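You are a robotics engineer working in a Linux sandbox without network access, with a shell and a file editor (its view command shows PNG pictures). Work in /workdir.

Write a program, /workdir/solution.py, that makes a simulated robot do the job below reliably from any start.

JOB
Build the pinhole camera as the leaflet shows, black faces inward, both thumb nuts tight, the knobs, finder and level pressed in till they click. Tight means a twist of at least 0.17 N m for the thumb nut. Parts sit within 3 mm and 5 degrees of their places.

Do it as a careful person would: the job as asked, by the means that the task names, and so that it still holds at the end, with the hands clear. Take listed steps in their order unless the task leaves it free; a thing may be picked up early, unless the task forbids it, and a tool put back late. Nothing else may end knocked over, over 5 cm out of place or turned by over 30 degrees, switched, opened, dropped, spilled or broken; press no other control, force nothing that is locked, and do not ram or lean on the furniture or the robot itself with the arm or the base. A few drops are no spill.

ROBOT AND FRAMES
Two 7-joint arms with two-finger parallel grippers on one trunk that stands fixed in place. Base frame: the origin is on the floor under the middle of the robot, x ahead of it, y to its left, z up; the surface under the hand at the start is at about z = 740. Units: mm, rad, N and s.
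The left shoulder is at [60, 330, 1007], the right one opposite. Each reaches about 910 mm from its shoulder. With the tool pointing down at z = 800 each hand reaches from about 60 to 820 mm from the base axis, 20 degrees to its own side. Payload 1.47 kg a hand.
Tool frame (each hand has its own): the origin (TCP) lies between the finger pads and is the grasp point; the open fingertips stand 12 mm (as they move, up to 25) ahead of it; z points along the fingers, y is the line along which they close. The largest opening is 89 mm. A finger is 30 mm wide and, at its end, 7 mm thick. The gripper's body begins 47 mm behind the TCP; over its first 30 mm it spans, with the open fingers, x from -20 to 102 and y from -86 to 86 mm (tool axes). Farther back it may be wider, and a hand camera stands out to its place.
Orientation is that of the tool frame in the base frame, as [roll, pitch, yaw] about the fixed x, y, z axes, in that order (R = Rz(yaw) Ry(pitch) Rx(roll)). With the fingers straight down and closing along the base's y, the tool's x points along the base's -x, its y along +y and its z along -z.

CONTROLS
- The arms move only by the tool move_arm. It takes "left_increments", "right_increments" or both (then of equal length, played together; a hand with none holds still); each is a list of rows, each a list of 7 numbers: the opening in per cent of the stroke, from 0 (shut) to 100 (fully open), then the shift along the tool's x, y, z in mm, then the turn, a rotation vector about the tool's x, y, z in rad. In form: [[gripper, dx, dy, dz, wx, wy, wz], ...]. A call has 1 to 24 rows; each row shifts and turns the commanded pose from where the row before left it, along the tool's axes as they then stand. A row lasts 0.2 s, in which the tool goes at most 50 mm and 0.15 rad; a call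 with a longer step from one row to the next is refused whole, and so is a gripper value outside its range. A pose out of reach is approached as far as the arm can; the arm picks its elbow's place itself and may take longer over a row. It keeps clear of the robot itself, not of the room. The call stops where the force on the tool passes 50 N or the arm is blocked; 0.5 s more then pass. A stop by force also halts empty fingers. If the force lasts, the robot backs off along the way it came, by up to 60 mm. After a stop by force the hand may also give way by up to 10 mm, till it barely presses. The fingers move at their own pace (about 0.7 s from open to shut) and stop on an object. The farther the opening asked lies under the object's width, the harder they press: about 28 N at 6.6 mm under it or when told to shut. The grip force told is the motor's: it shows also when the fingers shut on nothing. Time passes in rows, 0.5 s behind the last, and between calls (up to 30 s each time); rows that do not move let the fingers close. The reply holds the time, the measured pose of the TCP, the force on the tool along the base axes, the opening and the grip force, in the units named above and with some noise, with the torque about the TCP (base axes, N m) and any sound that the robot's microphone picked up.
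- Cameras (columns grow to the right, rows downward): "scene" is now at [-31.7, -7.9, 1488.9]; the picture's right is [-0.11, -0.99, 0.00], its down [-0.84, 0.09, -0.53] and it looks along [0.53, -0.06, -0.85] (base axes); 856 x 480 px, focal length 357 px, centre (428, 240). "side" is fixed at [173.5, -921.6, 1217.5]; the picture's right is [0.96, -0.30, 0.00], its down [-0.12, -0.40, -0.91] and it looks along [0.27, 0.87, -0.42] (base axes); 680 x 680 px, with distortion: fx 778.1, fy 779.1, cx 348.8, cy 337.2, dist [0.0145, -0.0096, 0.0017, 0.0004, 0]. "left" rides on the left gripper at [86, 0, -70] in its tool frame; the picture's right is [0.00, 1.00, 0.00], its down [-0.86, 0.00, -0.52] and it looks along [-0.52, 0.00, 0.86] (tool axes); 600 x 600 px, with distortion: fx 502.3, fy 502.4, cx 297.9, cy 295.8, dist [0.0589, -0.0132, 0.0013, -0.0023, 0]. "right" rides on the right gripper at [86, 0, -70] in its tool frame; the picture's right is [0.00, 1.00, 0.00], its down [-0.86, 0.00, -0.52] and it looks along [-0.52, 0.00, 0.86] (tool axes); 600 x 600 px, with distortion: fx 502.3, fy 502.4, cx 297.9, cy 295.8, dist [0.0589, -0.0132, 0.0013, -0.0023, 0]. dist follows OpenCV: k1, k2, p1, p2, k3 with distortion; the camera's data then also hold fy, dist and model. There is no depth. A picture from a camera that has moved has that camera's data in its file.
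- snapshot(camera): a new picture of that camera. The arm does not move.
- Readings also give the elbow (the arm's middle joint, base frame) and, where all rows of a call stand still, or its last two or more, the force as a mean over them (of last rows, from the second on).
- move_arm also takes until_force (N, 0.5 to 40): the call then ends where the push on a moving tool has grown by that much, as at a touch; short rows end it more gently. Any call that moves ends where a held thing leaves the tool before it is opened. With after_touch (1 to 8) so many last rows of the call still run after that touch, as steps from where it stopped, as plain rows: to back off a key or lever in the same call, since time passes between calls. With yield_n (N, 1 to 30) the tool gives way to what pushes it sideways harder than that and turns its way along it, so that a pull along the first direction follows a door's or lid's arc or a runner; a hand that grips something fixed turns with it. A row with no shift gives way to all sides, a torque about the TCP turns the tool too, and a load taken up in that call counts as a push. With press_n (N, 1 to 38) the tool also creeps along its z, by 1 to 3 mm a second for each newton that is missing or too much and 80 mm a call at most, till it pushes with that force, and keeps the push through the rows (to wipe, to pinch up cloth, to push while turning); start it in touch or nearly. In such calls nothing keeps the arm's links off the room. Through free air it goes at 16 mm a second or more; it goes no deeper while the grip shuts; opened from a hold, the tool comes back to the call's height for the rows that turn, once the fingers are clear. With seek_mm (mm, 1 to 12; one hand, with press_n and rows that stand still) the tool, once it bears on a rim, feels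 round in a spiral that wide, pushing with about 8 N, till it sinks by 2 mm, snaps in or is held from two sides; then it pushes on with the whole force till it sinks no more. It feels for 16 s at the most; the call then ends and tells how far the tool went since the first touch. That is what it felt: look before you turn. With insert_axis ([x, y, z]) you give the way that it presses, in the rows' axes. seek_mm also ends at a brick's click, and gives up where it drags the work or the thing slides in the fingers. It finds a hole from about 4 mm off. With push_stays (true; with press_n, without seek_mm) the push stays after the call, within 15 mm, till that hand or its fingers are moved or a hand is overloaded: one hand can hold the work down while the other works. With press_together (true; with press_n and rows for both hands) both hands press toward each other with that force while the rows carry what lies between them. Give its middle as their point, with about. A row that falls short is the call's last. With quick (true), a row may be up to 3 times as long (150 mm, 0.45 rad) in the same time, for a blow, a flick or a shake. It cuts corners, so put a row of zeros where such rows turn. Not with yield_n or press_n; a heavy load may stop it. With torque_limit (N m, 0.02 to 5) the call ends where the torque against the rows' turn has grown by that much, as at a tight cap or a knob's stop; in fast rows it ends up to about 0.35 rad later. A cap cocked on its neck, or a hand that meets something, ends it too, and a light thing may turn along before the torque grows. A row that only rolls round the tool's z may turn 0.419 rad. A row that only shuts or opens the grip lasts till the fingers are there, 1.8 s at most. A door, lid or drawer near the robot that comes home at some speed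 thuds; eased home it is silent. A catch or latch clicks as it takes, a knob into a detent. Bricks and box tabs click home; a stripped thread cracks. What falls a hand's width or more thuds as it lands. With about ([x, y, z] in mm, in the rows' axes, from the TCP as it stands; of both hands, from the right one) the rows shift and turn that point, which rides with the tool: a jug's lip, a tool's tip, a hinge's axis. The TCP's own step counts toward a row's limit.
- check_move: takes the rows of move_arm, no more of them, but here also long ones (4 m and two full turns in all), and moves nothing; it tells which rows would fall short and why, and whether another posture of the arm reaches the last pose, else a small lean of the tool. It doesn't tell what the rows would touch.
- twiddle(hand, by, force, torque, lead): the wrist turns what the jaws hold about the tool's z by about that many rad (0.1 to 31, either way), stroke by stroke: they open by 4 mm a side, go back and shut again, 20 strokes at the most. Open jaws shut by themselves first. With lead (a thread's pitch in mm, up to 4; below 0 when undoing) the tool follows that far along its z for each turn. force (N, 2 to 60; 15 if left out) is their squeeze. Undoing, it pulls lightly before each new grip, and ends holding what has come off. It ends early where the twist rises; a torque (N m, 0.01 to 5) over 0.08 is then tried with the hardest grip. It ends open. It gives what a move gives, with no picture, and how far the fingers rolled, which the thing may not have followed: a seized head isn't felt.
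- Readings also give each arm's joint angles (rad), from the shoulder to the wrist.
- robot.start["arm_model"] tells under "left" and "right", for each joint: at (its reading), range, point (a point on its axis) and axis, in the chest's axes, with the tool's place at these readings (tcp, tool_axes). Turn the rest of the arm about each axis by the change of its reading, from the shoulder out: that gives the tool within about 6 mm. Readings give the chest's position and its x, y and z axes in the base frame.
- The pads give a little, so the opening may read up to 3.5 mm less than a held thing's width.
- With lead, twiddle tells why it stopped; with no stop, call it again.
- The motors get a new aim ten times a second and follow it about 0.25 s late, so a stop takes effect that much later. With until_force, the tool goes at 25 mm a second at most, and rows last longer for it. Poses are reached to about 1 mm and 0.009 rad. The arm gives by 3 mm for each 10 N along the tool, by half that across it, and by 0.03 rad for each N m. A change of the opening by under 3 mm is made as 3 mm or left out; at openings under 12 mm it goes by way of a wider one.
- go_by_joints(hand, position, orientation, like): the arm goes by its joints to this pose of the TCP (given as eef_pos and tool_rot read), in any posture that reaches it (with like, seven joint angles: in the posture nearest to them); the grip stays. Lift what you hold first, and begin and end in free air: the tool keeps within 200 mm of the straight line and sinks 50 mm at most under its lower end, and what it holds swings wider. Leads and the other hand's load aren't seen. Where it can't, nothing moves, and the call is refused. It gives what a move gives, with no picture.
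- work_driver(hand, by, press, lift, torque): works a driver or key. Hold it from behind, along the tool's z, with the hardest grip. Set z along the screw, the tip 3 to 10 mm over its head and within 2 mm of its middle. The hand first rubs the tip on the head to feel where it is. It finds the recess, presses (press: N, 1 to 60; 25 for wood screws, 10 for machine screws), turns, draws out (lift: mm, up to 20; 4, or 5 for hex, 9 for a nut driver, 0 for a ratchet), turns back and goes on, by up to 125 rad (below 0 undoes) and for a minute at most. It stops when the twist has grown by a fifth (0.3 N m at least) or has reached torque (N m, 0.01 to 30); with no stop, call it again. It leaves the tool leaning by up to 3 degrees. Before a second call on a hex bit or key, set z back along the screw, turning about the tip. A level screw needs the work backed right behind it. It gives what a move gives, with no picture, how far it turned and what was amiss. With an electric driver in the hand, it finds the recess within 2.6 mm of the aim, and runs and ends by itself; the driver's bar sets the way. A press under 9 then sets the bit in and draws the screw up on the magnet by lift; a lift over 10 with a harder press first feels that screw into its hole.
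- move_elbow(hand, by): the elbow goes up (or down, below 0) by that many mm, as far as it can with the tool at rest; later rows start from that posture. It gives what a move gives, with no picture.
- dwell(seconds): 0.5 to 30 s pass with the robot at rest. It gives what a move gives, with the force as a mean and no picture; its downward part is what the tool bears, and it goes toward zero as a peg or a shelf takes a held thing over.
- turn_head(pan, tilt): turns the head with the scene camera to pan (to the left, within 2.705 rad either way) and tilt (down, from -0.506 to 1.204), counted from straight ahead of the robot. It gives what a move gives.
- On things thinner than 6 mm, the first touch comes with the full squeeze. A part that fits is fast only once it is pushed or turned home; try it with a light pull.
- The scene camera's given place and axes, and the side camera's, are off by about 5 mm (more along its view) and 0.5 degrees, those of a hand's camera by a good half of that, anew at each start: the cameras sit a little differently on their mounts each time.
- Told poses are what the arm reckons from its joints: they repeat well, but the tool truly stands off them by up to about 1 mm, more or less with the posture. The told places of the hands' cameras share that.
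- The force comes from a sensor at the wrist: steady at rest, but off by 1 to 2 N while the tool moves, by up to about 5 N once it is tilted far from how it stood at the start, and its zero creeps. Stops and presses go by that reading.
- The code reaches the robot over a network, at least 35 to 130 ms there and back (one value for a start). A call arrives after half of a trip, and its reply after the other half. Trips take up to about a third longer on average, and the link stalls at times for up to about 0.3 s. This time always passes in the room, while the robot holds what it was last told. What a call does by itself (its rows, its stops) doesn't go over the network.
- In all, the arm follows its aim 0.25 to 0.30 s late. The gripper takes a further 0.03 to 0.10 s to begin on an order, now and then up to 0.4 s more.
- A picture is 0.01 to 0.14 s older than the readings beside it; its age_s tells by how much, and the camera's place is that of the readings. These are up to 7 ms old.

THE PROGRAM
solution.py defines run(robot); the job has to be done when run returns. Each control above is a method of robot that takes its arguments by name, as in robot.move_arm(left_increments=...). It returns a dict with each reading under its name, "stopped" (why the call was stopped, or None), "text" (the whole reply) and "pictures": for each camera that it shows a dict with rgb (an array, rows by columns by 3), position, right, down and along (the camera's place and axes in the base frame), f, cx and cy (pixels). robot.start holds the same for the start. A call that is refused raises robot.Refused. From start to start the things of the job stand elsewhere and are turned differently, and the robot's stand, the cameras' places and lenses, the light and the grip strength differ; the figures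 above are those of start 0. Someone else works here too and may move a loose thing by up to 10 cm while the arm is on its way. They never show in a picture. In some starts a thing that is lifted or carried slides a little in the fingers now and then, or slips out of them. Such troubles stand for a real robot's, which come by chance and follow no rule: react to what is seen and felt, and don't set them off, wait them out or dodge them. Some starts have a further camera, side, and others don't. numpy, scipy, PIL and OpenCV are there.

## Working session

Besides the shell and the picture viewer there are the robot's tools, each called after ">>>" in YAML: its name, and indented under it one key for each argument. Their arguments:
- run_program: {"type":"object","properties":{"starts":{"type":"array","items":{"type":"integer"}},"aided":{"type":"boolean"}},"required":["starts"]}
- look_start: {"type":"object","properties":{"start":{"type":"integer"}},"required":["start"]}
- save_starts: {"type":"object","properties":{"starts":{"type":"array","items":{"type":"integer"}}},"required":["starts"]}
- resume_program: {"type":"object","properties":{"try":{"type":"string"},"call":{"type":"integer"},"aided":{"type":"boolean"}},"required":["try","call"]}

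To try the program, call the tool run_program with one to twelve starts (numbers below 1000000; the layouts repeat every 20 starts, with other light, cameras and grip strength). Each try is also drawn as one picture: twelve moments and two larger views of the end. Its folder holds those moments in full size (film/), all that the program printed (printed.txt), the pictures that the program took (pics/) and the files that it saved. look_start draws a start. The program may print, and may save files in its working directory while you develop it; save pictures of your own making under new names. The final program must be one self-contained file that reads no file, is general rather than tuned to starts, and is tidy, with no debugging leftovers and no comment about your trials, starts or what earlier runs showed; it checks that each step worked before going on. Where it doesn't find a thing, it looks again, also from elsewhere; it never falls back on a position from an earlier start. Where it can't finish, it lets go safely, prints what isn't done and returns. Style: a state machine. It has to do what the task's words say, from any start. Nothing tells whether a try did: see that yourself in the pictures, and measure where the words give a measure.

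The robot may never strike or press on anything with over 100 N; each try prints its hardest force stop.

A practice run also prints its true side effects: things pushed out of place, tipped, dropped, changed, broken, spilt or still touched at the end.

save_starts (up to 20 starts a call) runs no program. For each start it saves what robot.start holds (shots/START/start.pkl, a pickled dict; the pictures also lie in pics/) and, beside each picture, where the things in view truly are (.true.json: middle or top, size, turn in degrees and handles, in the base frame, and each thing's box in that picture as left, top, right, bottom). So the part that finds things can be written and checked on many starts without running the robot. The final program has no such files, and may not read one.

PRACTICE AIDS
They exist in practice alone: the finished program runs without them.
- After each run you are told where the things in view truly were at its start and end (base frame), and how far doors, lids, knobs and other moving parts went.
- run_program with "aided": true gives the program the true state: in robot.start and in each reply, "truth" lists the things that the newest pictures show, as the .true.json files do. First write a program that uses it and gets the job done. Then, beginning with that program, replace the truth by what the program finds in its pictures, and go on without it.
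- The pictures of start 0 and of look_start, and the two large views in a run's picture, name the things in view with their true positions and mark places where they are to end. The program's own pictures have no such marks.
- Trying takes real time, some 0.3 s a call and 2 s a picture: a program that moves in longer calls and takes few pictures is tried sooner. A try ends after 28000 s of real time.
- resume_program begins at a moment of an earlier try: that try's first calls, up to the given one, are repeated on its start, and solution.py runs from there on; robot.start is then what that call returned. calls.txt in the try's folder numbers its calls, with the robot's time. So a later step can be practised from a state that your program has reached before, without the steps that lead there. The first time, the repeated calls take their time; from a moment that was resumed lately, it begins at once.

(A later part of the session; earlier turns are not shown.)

```bash
cd /workdir/dev; wc -l p*.py colours.py; ls /workdir/runs | tail -15; cat p11_job.py
```

```text
    23 p00_head.py
    65 p01_geom.py
   222 p02_shape.py
   221 p03_parts.py
   227 p04_view.py
   289 p05_find.py
   249 p06_arm.py
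    68 p07_route.py
   244 p08_bench.py
   279 p09_plan.py
   311 p10_cell.py
   565 p11_job.py
    17 pv.py
    43 colours.py
  2823 total
036_start73
036_start74
036_start75
037_start76
037_start77
037_start78
037_start79
037_start80
037_start81
037_start82
037_start83
037_start85
037_start86
037_start90
037_start95
# ---------------------------------------------------------------- the job as a state machine

CLICKS = ("knob", "level", "finder")
EASY, TRIES, PATIENCE = 6.5, 12, 9
NUT_TWIST, NUT_LEAD, NUT_START = 0.24, 0.8, 6.8


def next_aim(tried):
    """The likeliest offset of a hole that was missed at the offsets tried (tool's x, y)."""
    cells = np.array(grid(np.arange(-4, 4.1, 0.25), np.arange(-3, 3.1, 0.25)))
    belief = (1 + ((cells / (1.0, 0.6)) ** 2).sum(1)) ** -2
    for miss in tried:
        belief *= 1 - 0.92 * np.exp(-(((cells - miss) / 0.6) ** 2).sum(1) ** 2)
    near = np.linalg.norm(cells[:, None] - cells, axis=2) < 0.55
    return cells[(near @ belief).argmax()]


class Job(Cell):
    """Each state is a method that does its work and returns the next state.

    step is the leaflet's step at hand, thing the part for it and plan the way to take it. target
    is where the part is to go: its seat (in the base's frame), or the table when staging.
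    fast tells that the part was heard or felt to go home, and slack lists the steps whose nuts
    are run down but not tight yet.
    """

    def __init__(self, robot):
        super().__init__(robot)
        self.overview, self.head = [], None
        self.step = self.thing = self.plan = self.seat = self.target = self.last_seen = self.idle = None
        self.staging = self.fast = False
        self.tried, self.slack, self.shunned = [], [], set()
        self.troubles = self.stagings = self.restarts = self.presses = 0

    @property
    def arm(self):
        return self.plan.arm

    @property
    def kind(self):
        return KINDS[STEPS[self.step][0]]

    def run(self, state):
        while state:
            note("==", state.__name__)  #D
            try:
                state = state()
            except (Trouble, self.robot.Refused) as trouble:
                print(f"{state.__name__}: {trouble}")
                note("TROUBLE", state.__name__, trouble)  #D
                self.troubles += 1
                state = self.recover if self.troubles < PATIENCE + 4 else None

    # Finding out how things stand

    def survey(self):
        """Pictures of the whole table, and a first look for the base."""
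        order = sorted(self.arms, key=lambda arm: -arm.side * arm.T[1, 3])
        self.overview, self.bench = [], Bench()
        for arm in order:
            self.park(arm)
            self.overview.append((arm, arm.look()))
        for arm in order:
            middle = (490 + 60 * (-1) ** self.troubles * min(self.troubles, 1), arm.side * 120, TABLE)
            if self.travel(arm, arm.viewpoint(middle, 540 - 25 * self.troubles, -arm.side * 0.2)):
                self.overview.append((arm, arm.look()))
            self.park(arm)
        self.head = self.head_view()
        self.bench.survey([view for _, view in self.overview], self.head, ("tray", "rack", "base"))
        if self.bench.missing("base"):
            raise Trouble("the base isn't found")
        return self.set_up

    def set_up(self):
        """Calibrates both hands on the base and reads the table with them."""
        for arm in self.arms:
            self.calibrate(arm)
        for arm, view in self.overview:
            view.T = view.tool @ arm.mount
        self.bench.things = [self.bench.base]
        for names in (("tray", "rack") + LARGE, SMALL):
            self.bench.survey([view for _, view in self.overview], self.head, names)
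            self.look_for(names)
        self.surveyed = True
        return self.choose

    def choose(self):
        """Takes up the leaflet's next step, with the nearest part for it."""
        todo = [step for step in range(len(STEPS)) if step not in self.bench.built]
        if self.slack and STEPS[todo[0]][0] != "thumb nut":
            if self.step < todo[0]: self.step = todo[0]; checkpoint(self); self.step -= 1  #D
            return self.tighten
        if not todo:
            return self.finish
        if todo[0] != self.step:
            self.step, self.shunned, self.last_seen = todo[0], set(), None
            self.troubles = self.stagings = self.restarts = 0
            checkpoint(self)  #D
        seat = (self.bench.base.T @ STEPS[self.step][1])[:3, 3]
        things = self.bench.named(self.kind.name)
        if not things or self.last_seen is not None:
            return self.search
        self.thing = min(things, key=lambda thing: norm(thing.middle - seat))
        return self.make_plan if self.thing.slotted and self.kind.spin != 1 and not self.troubles else self.inspect

    def search(self):
        """Looks for a part whose place isn't known, first where it was last seen."""
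        first, self.last_seen = self.last_seen, None
        self.look_for([self.kind.name], first)
        if not self.bench.named(self.kind.name):
            raise Trouble(f"no {self.kind.name} is found")
        return self.choose

    def inspect(self):
        """A close look at the part, to tell how it lies."""
        thing, views, find = self.thing, [], None
        if thing.slotted and self.troubles:
            self.locate_holder(thing)
        for leans in ((0.4, 0.6, 0.15), (0.6, 0.8, 0.3)):
            view = self.handiest_view(thing.middle, 190 + thing.kind.shape.radius, leans, None, (thing,), views)
            if view:
                views.append(view)
                find = self.bench.refind(thing, views, True)
                show("inspect", views[-1], find, thing)  #D
            if find and find.merit > 1.4 and find.support > 0.68:
                break
        if find:
            thing.T = find.T
            return self.make_plan
        if self.troubles or not thing.slotted:
            self.bench.forget(thing)
            self.last_seen = thing.middle
        raise Trouble(f"the {thing.kind.name} isn't where it was seen")

    # Taking a part

    def make_plan(self):
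        """Chooses hand and grasp: straight to the seat, or else by way of the table."""
        kind, bench = self.kind, self.bench
        solids, seat = bench.solids(self.thing), bench.base.T @ STEPS[self.step][1]
        picks = Sites(alike(kind, self.thing.T), solids)
        seats = Sites([seat @ likeness for likeness in kind.likenesses()], solids, kind.fall,
                      steepest=0.04 if kind.name == "thumb nut" else STEEPEST)
        costs = {arm: 0.4 * arm.parked for arm in self.arms}
        plan = direct = self.first_possible(plans(kind, picks, seats, costs))
        if self.stagings < 5 and (direct is None or direct.cost > EASY):
            limit = direct.cost - 2.5 if direct else np.inf
            stands = leading_on(kind, stages(kind, kind.stands, bench, solids), [seats], costs, limit)
            plan = self.first_possible(plans(kind, picks, stands, costs)) or direct
            for rest in rests_from(kind, self.thing.T)[::-1]:
                if plan is None:
                    stops = leading_on(kind, stages(kind, [rest], bench, solids), [seats, stands], costs)
                    plan = self.first_possible(plans(kind, picks, stops, costs))
            plan = plan or self.first_possible(handovers(kind, picks, seats, costs))
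            if plan is None and not self.stagings:
                stops = stages(kind, rests_from(kind, self.thing.T), bench, solids)
                plan = self.first_possible(plans(kind, picks, stops, costs))
        if FORCE(self): plan = self.first_possible(handovers(kind, picks, seats, costs)) or plan  #D
        if plan is None:
            if not self.shunned:
                bench.forget(self.thing)
            self.shunned = set()
            raise Trouble(f"no way to take the {kind.name}")
        self.adopt(plan, plan is not direct)
        note("plan", kind.name, "STAGE" * self.staging, plan.arm.hand, plan.cost, "tip", apply(plan.grasp.G, (0, 0, tip_at(plan.grasp.width))), "tilts", tilts(plan.pick.tool) * 57.3, tilts(plan.place.tool) * 57.3, "gap", plan.pick.gap, "early", plan.place.early)  #D
        return self.approach

    def adopt(self, plan, staging):
        self.plan, self.staging, self.target = plan, staging, plan.place.part
        self.seat = inv(self.bench.base.T) @ plan.place.part

    def first_possible(self, candidates):
        """The first of some plans that the arm can go through, by the robot's own word."""
        refused = set()
        for plan in candidates:
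            if plan.sort not in self.shunned | refused:
                if self.within_reach(plan):
                    return plan
                refused.add(plan.sort)
                if len(refused) == 10:
                    break
        return None

    def approach(self):
        """Goes to the part with the fingers just wide enough, and looks at it once more."""
        arm, pick, thing = self.arm, self.plan.pick, self.thing
        arm.grip = 100 * pick.gap / STROKE
        if not self.travel(arm, pick.tool @ shift(z=-BACK_OFF)) or not arm.reaches([pick.tool]):
            self.shunned.add(self.plan.sort)
            return self.make_plan
        view = arm.look()
        find = self.bench.refind(thing, [view], False)
        show("approach", view, find, thing)  #D
        if not find:
            raise Trouble(f"the {self.kind.name} isn't seen before the fingers")
        found = spun_like(self.kind, find.T, thing.T)
        change, thing.T = found @ inv(thing.T), found
        far, angle = apart(change @ pick.part, pick.part)
        if far > 7 or angle > 0.15:
            raise Trouble(f"the {self.kind.name} doesn't lie as it did")
        pick.part, pick.tool = change @ pick.part, change @ pick.tool
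        return self.grip

    def shut(self, arm, plan):
        """Shuts the fingers, which must stop at the width of the part."""
        width = plan.grasp.width
        arm.set_gap(0)
        note("gap", arm.gap, width, arm.force)  #D
        if not -min(3.0, 0.6 * width) < arm.gap - width < 1.5:
            arm.set_gap(plan.pick.gap)
            self.shunned.add(plan.sort)
            raise Trouble("the grip missed")
        arm.load_width = min(arm.gap, width)

    def grip(self):
        arm, pick, grasp = self.arm, self.plan.pick, self.plan.grasp
        arm.follow(backed(pick.tool, BACK_OFF - 5))
        if not arm.follow([pick.tool], until_force=8) and apart(arm.T, pick.tool)[0] > 2:
            self.shunned.add(self.plan.sort)
            raise Trouble("the fingers met something")
        arm.settle(pick.tool, (0, 0, 15))
        self.shut(arm, self.plan)
        miss = inv(arm.T) @ pick.tool
        arm.load = self.kind.shape, pose(miss[:3, 3] * (1, 0, 1), rot(rotvec(miss) * (0, 1, 0))) @ inv(grasp.G)
        self.bench.things = [thing for thing in self.bench.things if thing is not self.thing]
        if not arm.follow([cleared(arm.aim, arm.balls(), self.obstacles())], stride=16) and arm.stopped:
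            raise Trouble(f"the {self.kind.name} can't be lifted")
        return self.hand_over if self.plan.then else self.carry

    def hand_over(self):
        """Gives the part to the other hand, which takes it in the way that the seat needs."""
        giver, plan = self.arm, self.plan.then
        taker, shape = plan.arm, self.kind.shape
        self.shunned.add(self.plan.sort)
        if not self.travel(giver, self.plan.place.tool):
            raise Trouble(f"no way to carry the {self.kind.name}")
        self.measure_load(giver, giver.look())
        part, taker.grip = giver.T @ giver.load[1], 100 * plan.pick.gap / STROKE
        tool, hand = part @ plan.grasp.G, (hand_shape(round(giver.gap)), giver.T)
        if not (self.move(taker, tool @ shift(z=-70), [hand, (shape, part)]) and taker.reaches([tool])
                and taker.follow(backed(tool, 25, 0), stride=15, until_force=5)):
            raise Trouble("the hands don't get together")
        taker.settle(tool, PINCH)
        show("handover", taker.look(), [(shape, part)])  #D
        self.shut(taker, plan)
        taker.load, giver.load = (shape, inv(plan.grasp.G)), None
        giver.set_gap(self.plan.place.gap)
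        giver.follow(backed(giver.aim, 70), stride=15)
        self.adopt(plan, False)
        self.park(giver, [(hand_shape(round(taker.gap)), taker.T), (shape, part)])
        return self.carry

    # Setting it in place

    def over_target(self, height):
        """The tool's pose that holds the part so high over where it is to go."""
        return raised(self.target @ inv(self.arm.load[1]), height)

    def foot(self):
        """The middle of the held part's lower end in the tool frame."""
        shape = self.kind.shape
        return apply(inv(self.over_target(0)), self.target[:3, 3] - shape.lowest(self.target[:3, :3]) * UP)

    def height(self):
        return self.arm.T[2, 3] - self.over_target(0)[2, 3]

    def offset(self):
        """How far the part's foot is from over its place, across and along the jaws."""
        return self.sideways() @ (apply(self.arm.T, self.foot()) - apply(self.over_target(0), self.foot()))

    def sideways(self):
        across = unit(self.arm.T[:3, 1] * (1, 1, 0))
        return np.array([cross(across, UP), across])

    def sight(self, doubt=False):
        """Measures the part in the fingers and the camera under it in one picture."""
        arm = self.arm
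        view = arm.look()
        if doubt:
            self.measure_load(arm, view)
        else:
            arm.load = arm.load[0], self.fit_load(arm, view, arm.load[1])[0]
        held = [(arm.load[0], view.tool @ arm.load[1])]
        if not self.staging:
            if not self.locate_base(view, held) and doubt:
                self.find_base(arm)
            self.target = self.locate_host(view, self.kind.hosts, held) @ self.seat
        show("sight", view, held + [self.bench.base.solid])  #D

    def carry(self):
        """Brings the part over its place, which may have moved meanwhile."""
        arm = self.arm
        for _ in range(4):
            if not self.travel(arm, cleared(self.over_target(0), arm.balls(), self.obstacles())):
                self.shunned.add(self.plan.sort)
                raise Trouble(f"no way to carry the {self.kind.name}")
            self.sight(True)
            if norm(self.offset()) < 20:
                return self.set_down if self.staging else self.align
        raise Trouble("the camera isn't made out")

    def set_down(self):
        """Stands the part on the table, to be taken again in another way."""
        arm = self.arm
        arm.follow([self.over_target(self.height()), self.over_target(14)], stride=20)
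        arm.settle(self.over_target(14), within=3)
        self.lower(-5, 3)
        self.thing, self.stagings = Thing(self.kind, self.target), self.stagings + 1
        self.shunned = set()
        self.let_go()
        self.bench.things.append(self.thing)
        return self.inspect

    def align(self):
        arm, hover = self.arm, self.kind.entry[0] + 4
        if self.kind.name == "thumb nut":
            self.spin(-2.4)
        arm.follow([self.over_target(self.height()), self.over_target(min(self.height(), hover + 10))], stride=20)
        arm.follow([self.over_target(hover)], rest=1, until_force=5)
        for _ in range(3):
            self.sight()
            goal = self.over_target(hover)
            far = apart(goal, arm.T)[0]
            if far > 15:
                return self.carry
            arm.settle(goal, self.foot())
            if far < 2.5:
                break
        self.tried, self.idle, self.fast, self.rig.clicked = [], arm.force, False, False
        note("aligned", self.offset(), rotvec(inv(self.target) @ arm.T @ arm.load[1]) * 57.3)  #D
        return self.insert

    def lower(self, end, force=6):
        """Lowers the part to a height over its place, slowly where it meets something."""
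        arm, path = self.arm, []
        start = height = self.height()
        while height > end:
            slow = any(-2 < height - mark < 5 for mark in (*self.kind.entry, 0))
            height = max(height - (1.4 if slow else 4), end)
            path.append(raised(arm.aim, height - start))
        if path:
            arm.follow(path, until_force=force)
        note("lowered", self.height(), self.offset(), arm.force)  #D
        return self.height()

    def insert(self):
        early = self.plan.place.early
        height = self.lower(early or -2)
        if self.kind.name == "thumb nut":
            return self.unjam if height > NUT_START else self.start_thread
        if self.kind.name in CLICKS:
            return self.unjam if height > self.kind.entry[0] - 2.4 else self.release
        return self.unjam if height > max(early + 1.2, 4) else self.release

    def unjam(self):
        """Lifts a part that has met a rim and tries again, with a new look or a little aside."""
        arm, height = self.arm, self.height()
        if len(self.tried) == TRIES:
            raise Trouble(f"the {self.kind.name} sticks {height:.1f} mm over its seat")
        mark = min(self.kind.entry, key=lambda mark: abs(mark - height))
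        if abs(mark - height) > 5 and (self.tried or self.kind.name == "top plate"):
            return self.draw_out
        if 1.5 < abs(mark - height) < 5:
            arm.load, height = (arm.load[0], inv(arm.T) @ raised(arm.T @ arm.load[1], mark - height)), mark
        touched = arm.T
        arm.follow([raised(arm.aim, 3)], rest=1)
        if len(self.tried) % 4 == 0:
            self.sight(height > self.kind.entry[0] - 3)
        self.tried.append(self.offset() + self.sideways() @ (apply(touched, self.foot()) - apply(arm.T, self.foot())))
        aside = next_aim(self.tried)
        arm.settle(pose(aside @ self.sideways()) @ self.over_target(height + 3), self.foot())
        note("retry", len(self.tried), "missed", self.tried[-1], "aim", aside)  #D
        return self.insert

    def draw_out(self):
        """Draws out a part that sticks half way, and may have tilted in the fingers, for a new start."""
        arm = self.arm
        self.restarts += 1
        if self.restarts % 4 == 0:
            raise Trouble(f"the {self.kind.name} sticks half way")
        arm.follow([raised(arm.aim, self.kind.entry[0] + 12 - self.height())], stride=6)
        return self.carry

    def let_go(self):
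        arm = self.arm
        arm.load = None
        arm.set_gap(self.plan.place.gap)
        arm.follow(backed(arm.aim, 30), stride=10)
        arm.grip = max(arm.grip, 60)
        arm.follow([raised(arm.aim, 25)], rest=1)

    def release(self):
        arm = self.arm
        self.plan.place.tool = arm.T
        self.let_go()
        self.presses = 0
        return self.press if self.kind.name in CLICKS else self.verify

    # Fastening and checking it

    def spin(self, wrist, **options):
        """Turns the part in the fingers about its own axis till the wrist stands at an angle."""
        arm, start = self.arm, self.arm.aim
        axis = pose(apply(start, self.foot()))
        angles = np.linspace(0, arm.chain.sense * arm.q[6] - wrist, 19)
        done = arm.follow([axis @ turn(z=angle) @ inv(axis) @ start for angle in angles], **options)
        self.target = spun_like(self.kind, self.target, arm.T @ arm.load[1])
        self.seat = inv(self.bench.base.T) @ self.target
        return done

    def start_thread(self):
        """Turns the nut on as far as the wrist goes; a light pull then tells whether it has caught."""
        arm = self.arm
        arm.follow([raised(arm.aim, -1)])
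        self.spin(2.6, torque_limit=0.1)
        note("on", self.height(), arm.force, arm.q[6])  #D
        for _ in range(5):
            arm.follow([raised(arm.aim, 1)], rest=2)
            note("pull", self.height(), arm.force - self.idle)  #D
            if arm.force[2] < self.idle[2] - 1.5:
                arm.follow([raised(arm.aim, -1)])
                return self.run_down
        return self.draw_out

    def run_down(self):
        """Takes the nut by its very middle and spins it down its post till it meets the top plate."""
        arm = self.arm
        middle = apply(arm.T, self.foot())
        arm.load = None
        arm.set_gap(33)
        arm.settle(pose(middle + (3 + tip_at(25)) * UP, rot((yaw_of(arm.T) + math.pi) * UP) @ DOWN))
        for _ in range(4):
            reply = arm.call("twiddle", hand=arm.hand, by=20.0, force=15, torque=0.06, lead=NUT_LEAD)
            if reply["stopped"]:
                break
        self.plan.place.gap, self.fast = arm.gap, "torque" in (reply["stopped"] or "")
        return self.release

    def tighten(self):
        """One hand holds the camera down by one nut while the other turns the other nut tight."""
        bench, step = self.bench, self.slack[0]
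        seat = STEPS[step][1]
        near, far = (apply(bench.base.T, seat[:3, 3] * (k, 1, 1)) for k in (1, -1))
        arms = sorted(self.arms, key=lambda arm: arm.side * (far - near)[1])
        for arm, helper, needed in ((*arms, True), (*arms[::-1], True), (*arms, False), (*arms[::-1], False)):
            over = self.plumb(arm, near + (4 + tip_at(25)) * UP, 40)
            arm.grip = 100 * 40 / STROKE
            if self.travel(arm, raised(over, 35)) and (self.hold_down(helper, far + 14 * UP, over) or not needed):
                break
        else:
            raise Trouble("no way to the thumb nut")
        if not self.locate_base(arm.look()):
            raise Trouble("the camera isn't made out")
        over = pose(apply(bench.base.T, seat[:3, 3]) - near) @ over
        if not arm.follow([raised(over, 30), over], until_force=8):
            raise Trouble("the fingers met something")
        arm.settle(over)
        reply = arm.call("twiddle", hand=arm.hand, by=8.0, force=30, torque=NUT_TWIST, lead=NUT_LEAD / 8)
        for each in (arm, helper):
            each.follow([raised(each.aim, 40 * (not each.parked))], stride=15)
        if "torque" not in (reply["stopped"] or ""):
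            raise Trouble("the thumb nut isn't tight yet")
        self.slack.remove(step)
        return self.choose

    def press(self):
        """Presses the part home with the shut fingertips."""
        arm, shape = self.arm, self.kind.shape
        tool, arm.grip = self.plumb(arm, self.target[:3, 3] + (shape.hi[2] + tip_at(0)) * UP, 0), 0.0
        self.bench.things.append(Thing(self.kind, raised(self.target, min(self.kind.entry[0], 15))))
        moved = self.travel(arm, raised(tool, 24))
        self.bench.things.pop()
        if not moved:
            raise Trouble(f"no way to press the {self.kind.name}")
        self.presses += 1
        arm.follow([raised(tool, lift) for lift in (19, 15, 12, 9, 6, 4, 2, 0, -2, -4)], until_force=4)
        note("touch", arm.T[2, 3] - tool[2, 3])  #D
        if arm.stopped and arm.T[2, 3] - tool[2, 3] < 8:
            arm.play([[0.0] * 7] * 8, press_n=23 + 5 * self.presses if self.kind.name in CLICKS else 8)
        note("pressed", arm.T[2, 3] - tool[2, 3], arm.force)  #D
        self.fast = self.rig.clicked
        arm.follow([raised(tool, 25)], stride=10)
        arm.grip = 60
        arm.follow([raised(tool, 55)], rest=1)
        return self.verify

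    def verify(self):
        """Looks whether the part sits on its seat, if need be from a second side."""
        bench, shape, view = self.bench, self.kind.shape, self.arm.look()
        pressed = self.kind.name not in CLICKS or self.presses > 1
        for second in (False, True):
            if second:
                top = self.target[:3, 3] + shape.hi[2] * UP
                view = self.view_of(self.arm, top, 190, (0.6, 0.4), None, (bench.base,), [view]) or view
            self.locate_base(view, [(shape, self.target)])
            seat = bench.base.T @ self.seat
            T, share, count = fit(shape, seat, [view], (0.5, 0.5, 2, 0.005, 0.005, 0.01), about=seat[:3, 3],
                                  others=[bench.base.solid], reaches=COARSE[1:])
            note("verify", (inv(seat) @ T)[:3, 3], rotvec(inv(seat) @ T) * 57.3, share, count)  #D
            show("verify", view, [(shape, T), bench.base.solid])  #D
            if self.fast or pressed and share > 0.42 and apart(seat, T)[0] < 2.7:
                bench.build(self.step)
                self.slack += [self.step] * (self.kind.name == "thumb nut")
                return self.choose
        if self.presses < 1 + (self.kind.name in CLICKS) and self.kind.name != "thumb nut":
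            return self.press
        if self.kind.name != "thumb nut" and self.restarts < 3:
            return self.retake
        self.last_seen = seat[:3, 3]
        raise Trouble(f"the {self.kind.name} isn't seen on its seat")

    def retake(self):
        """Takes a part that hasn't gone home up again, just where it was let go."""
        arm, plan = self.arm, self.plan
        self.restarts += 1
        plan.pick = Site(plan.place.tool @ inv(plan.grasp.G), plan.place.tool, plan.place.gap, 0.0)
        arm.grip = 100 * plan.pick.gap / STROKE
        if not self.travel(arm, plan.pick.tool @ shift(z=-BACK_OFF)):
            raise Trouble(f"no way back to the {self.kind.name}")
        return self.grip

    # When something has gone wrong, and at the end

    def recover(self):
        """Frees the hands and takes the step up anew, or gives up."""
        if self.plan and self.bench.missing(self.kind.name) > 0 and self.last_seen is None:
            self.last_seen = self.arm.T[:3, 3]
        for arm in self.arms:
            if arm.load:
                self.put_down(arm)
            elif not arm.parked:
                self.withdraw(arm)
        if self.troubles >= PATIENCE:
            return self.finish
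        return self.choose if self.surveyed else self.survey

    def put_down(self, arm):
        """Sets the part in the fingers on a free spot of the table, or else where it was taken."""
        kind, plan = self.kind, self.plan
        arm.follow([cleared(arm.aim, arm.balls(), self.obstacles())], stride=10)
        stops = stages(kind, rests_from(kind, plan.pick.part), self.bench, self.bench.solids())
        with contextlib.suppress(Trouble):
            for plan.place in filter(None, (stops.best(arm, plan.grasp)[1], plan.pick)):
                self.target = plan.place.part
                if self.travel(arm, self.over_target(25)):
                    break
        self.last_seen = arm.T[:3, 3]
        if arm.load and self.lower(-5, 3) < 5 and norm(self.offset()) < 10:
            self.bench.things.append(Thing(kind, self.target))
            self.last_seen = None
        self.let_go()

    def finish(self):
        """Takes both hands clear and says what is left to do."""
        left = [name for step, (name, _) in enumerate(STEPS) if step not in self.bench.built]
        left += ["tightening a thumb nut"] * len(self.slack)
        print("Not done: " + ", ".join(left) if left else "The camera is built.")
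        self.troubles = 2 * PATIENCE
        for arm in self.arms:
            self.park(arm)


def run(robot):
    job = Job(robot)
    job.run(job.survey)
```

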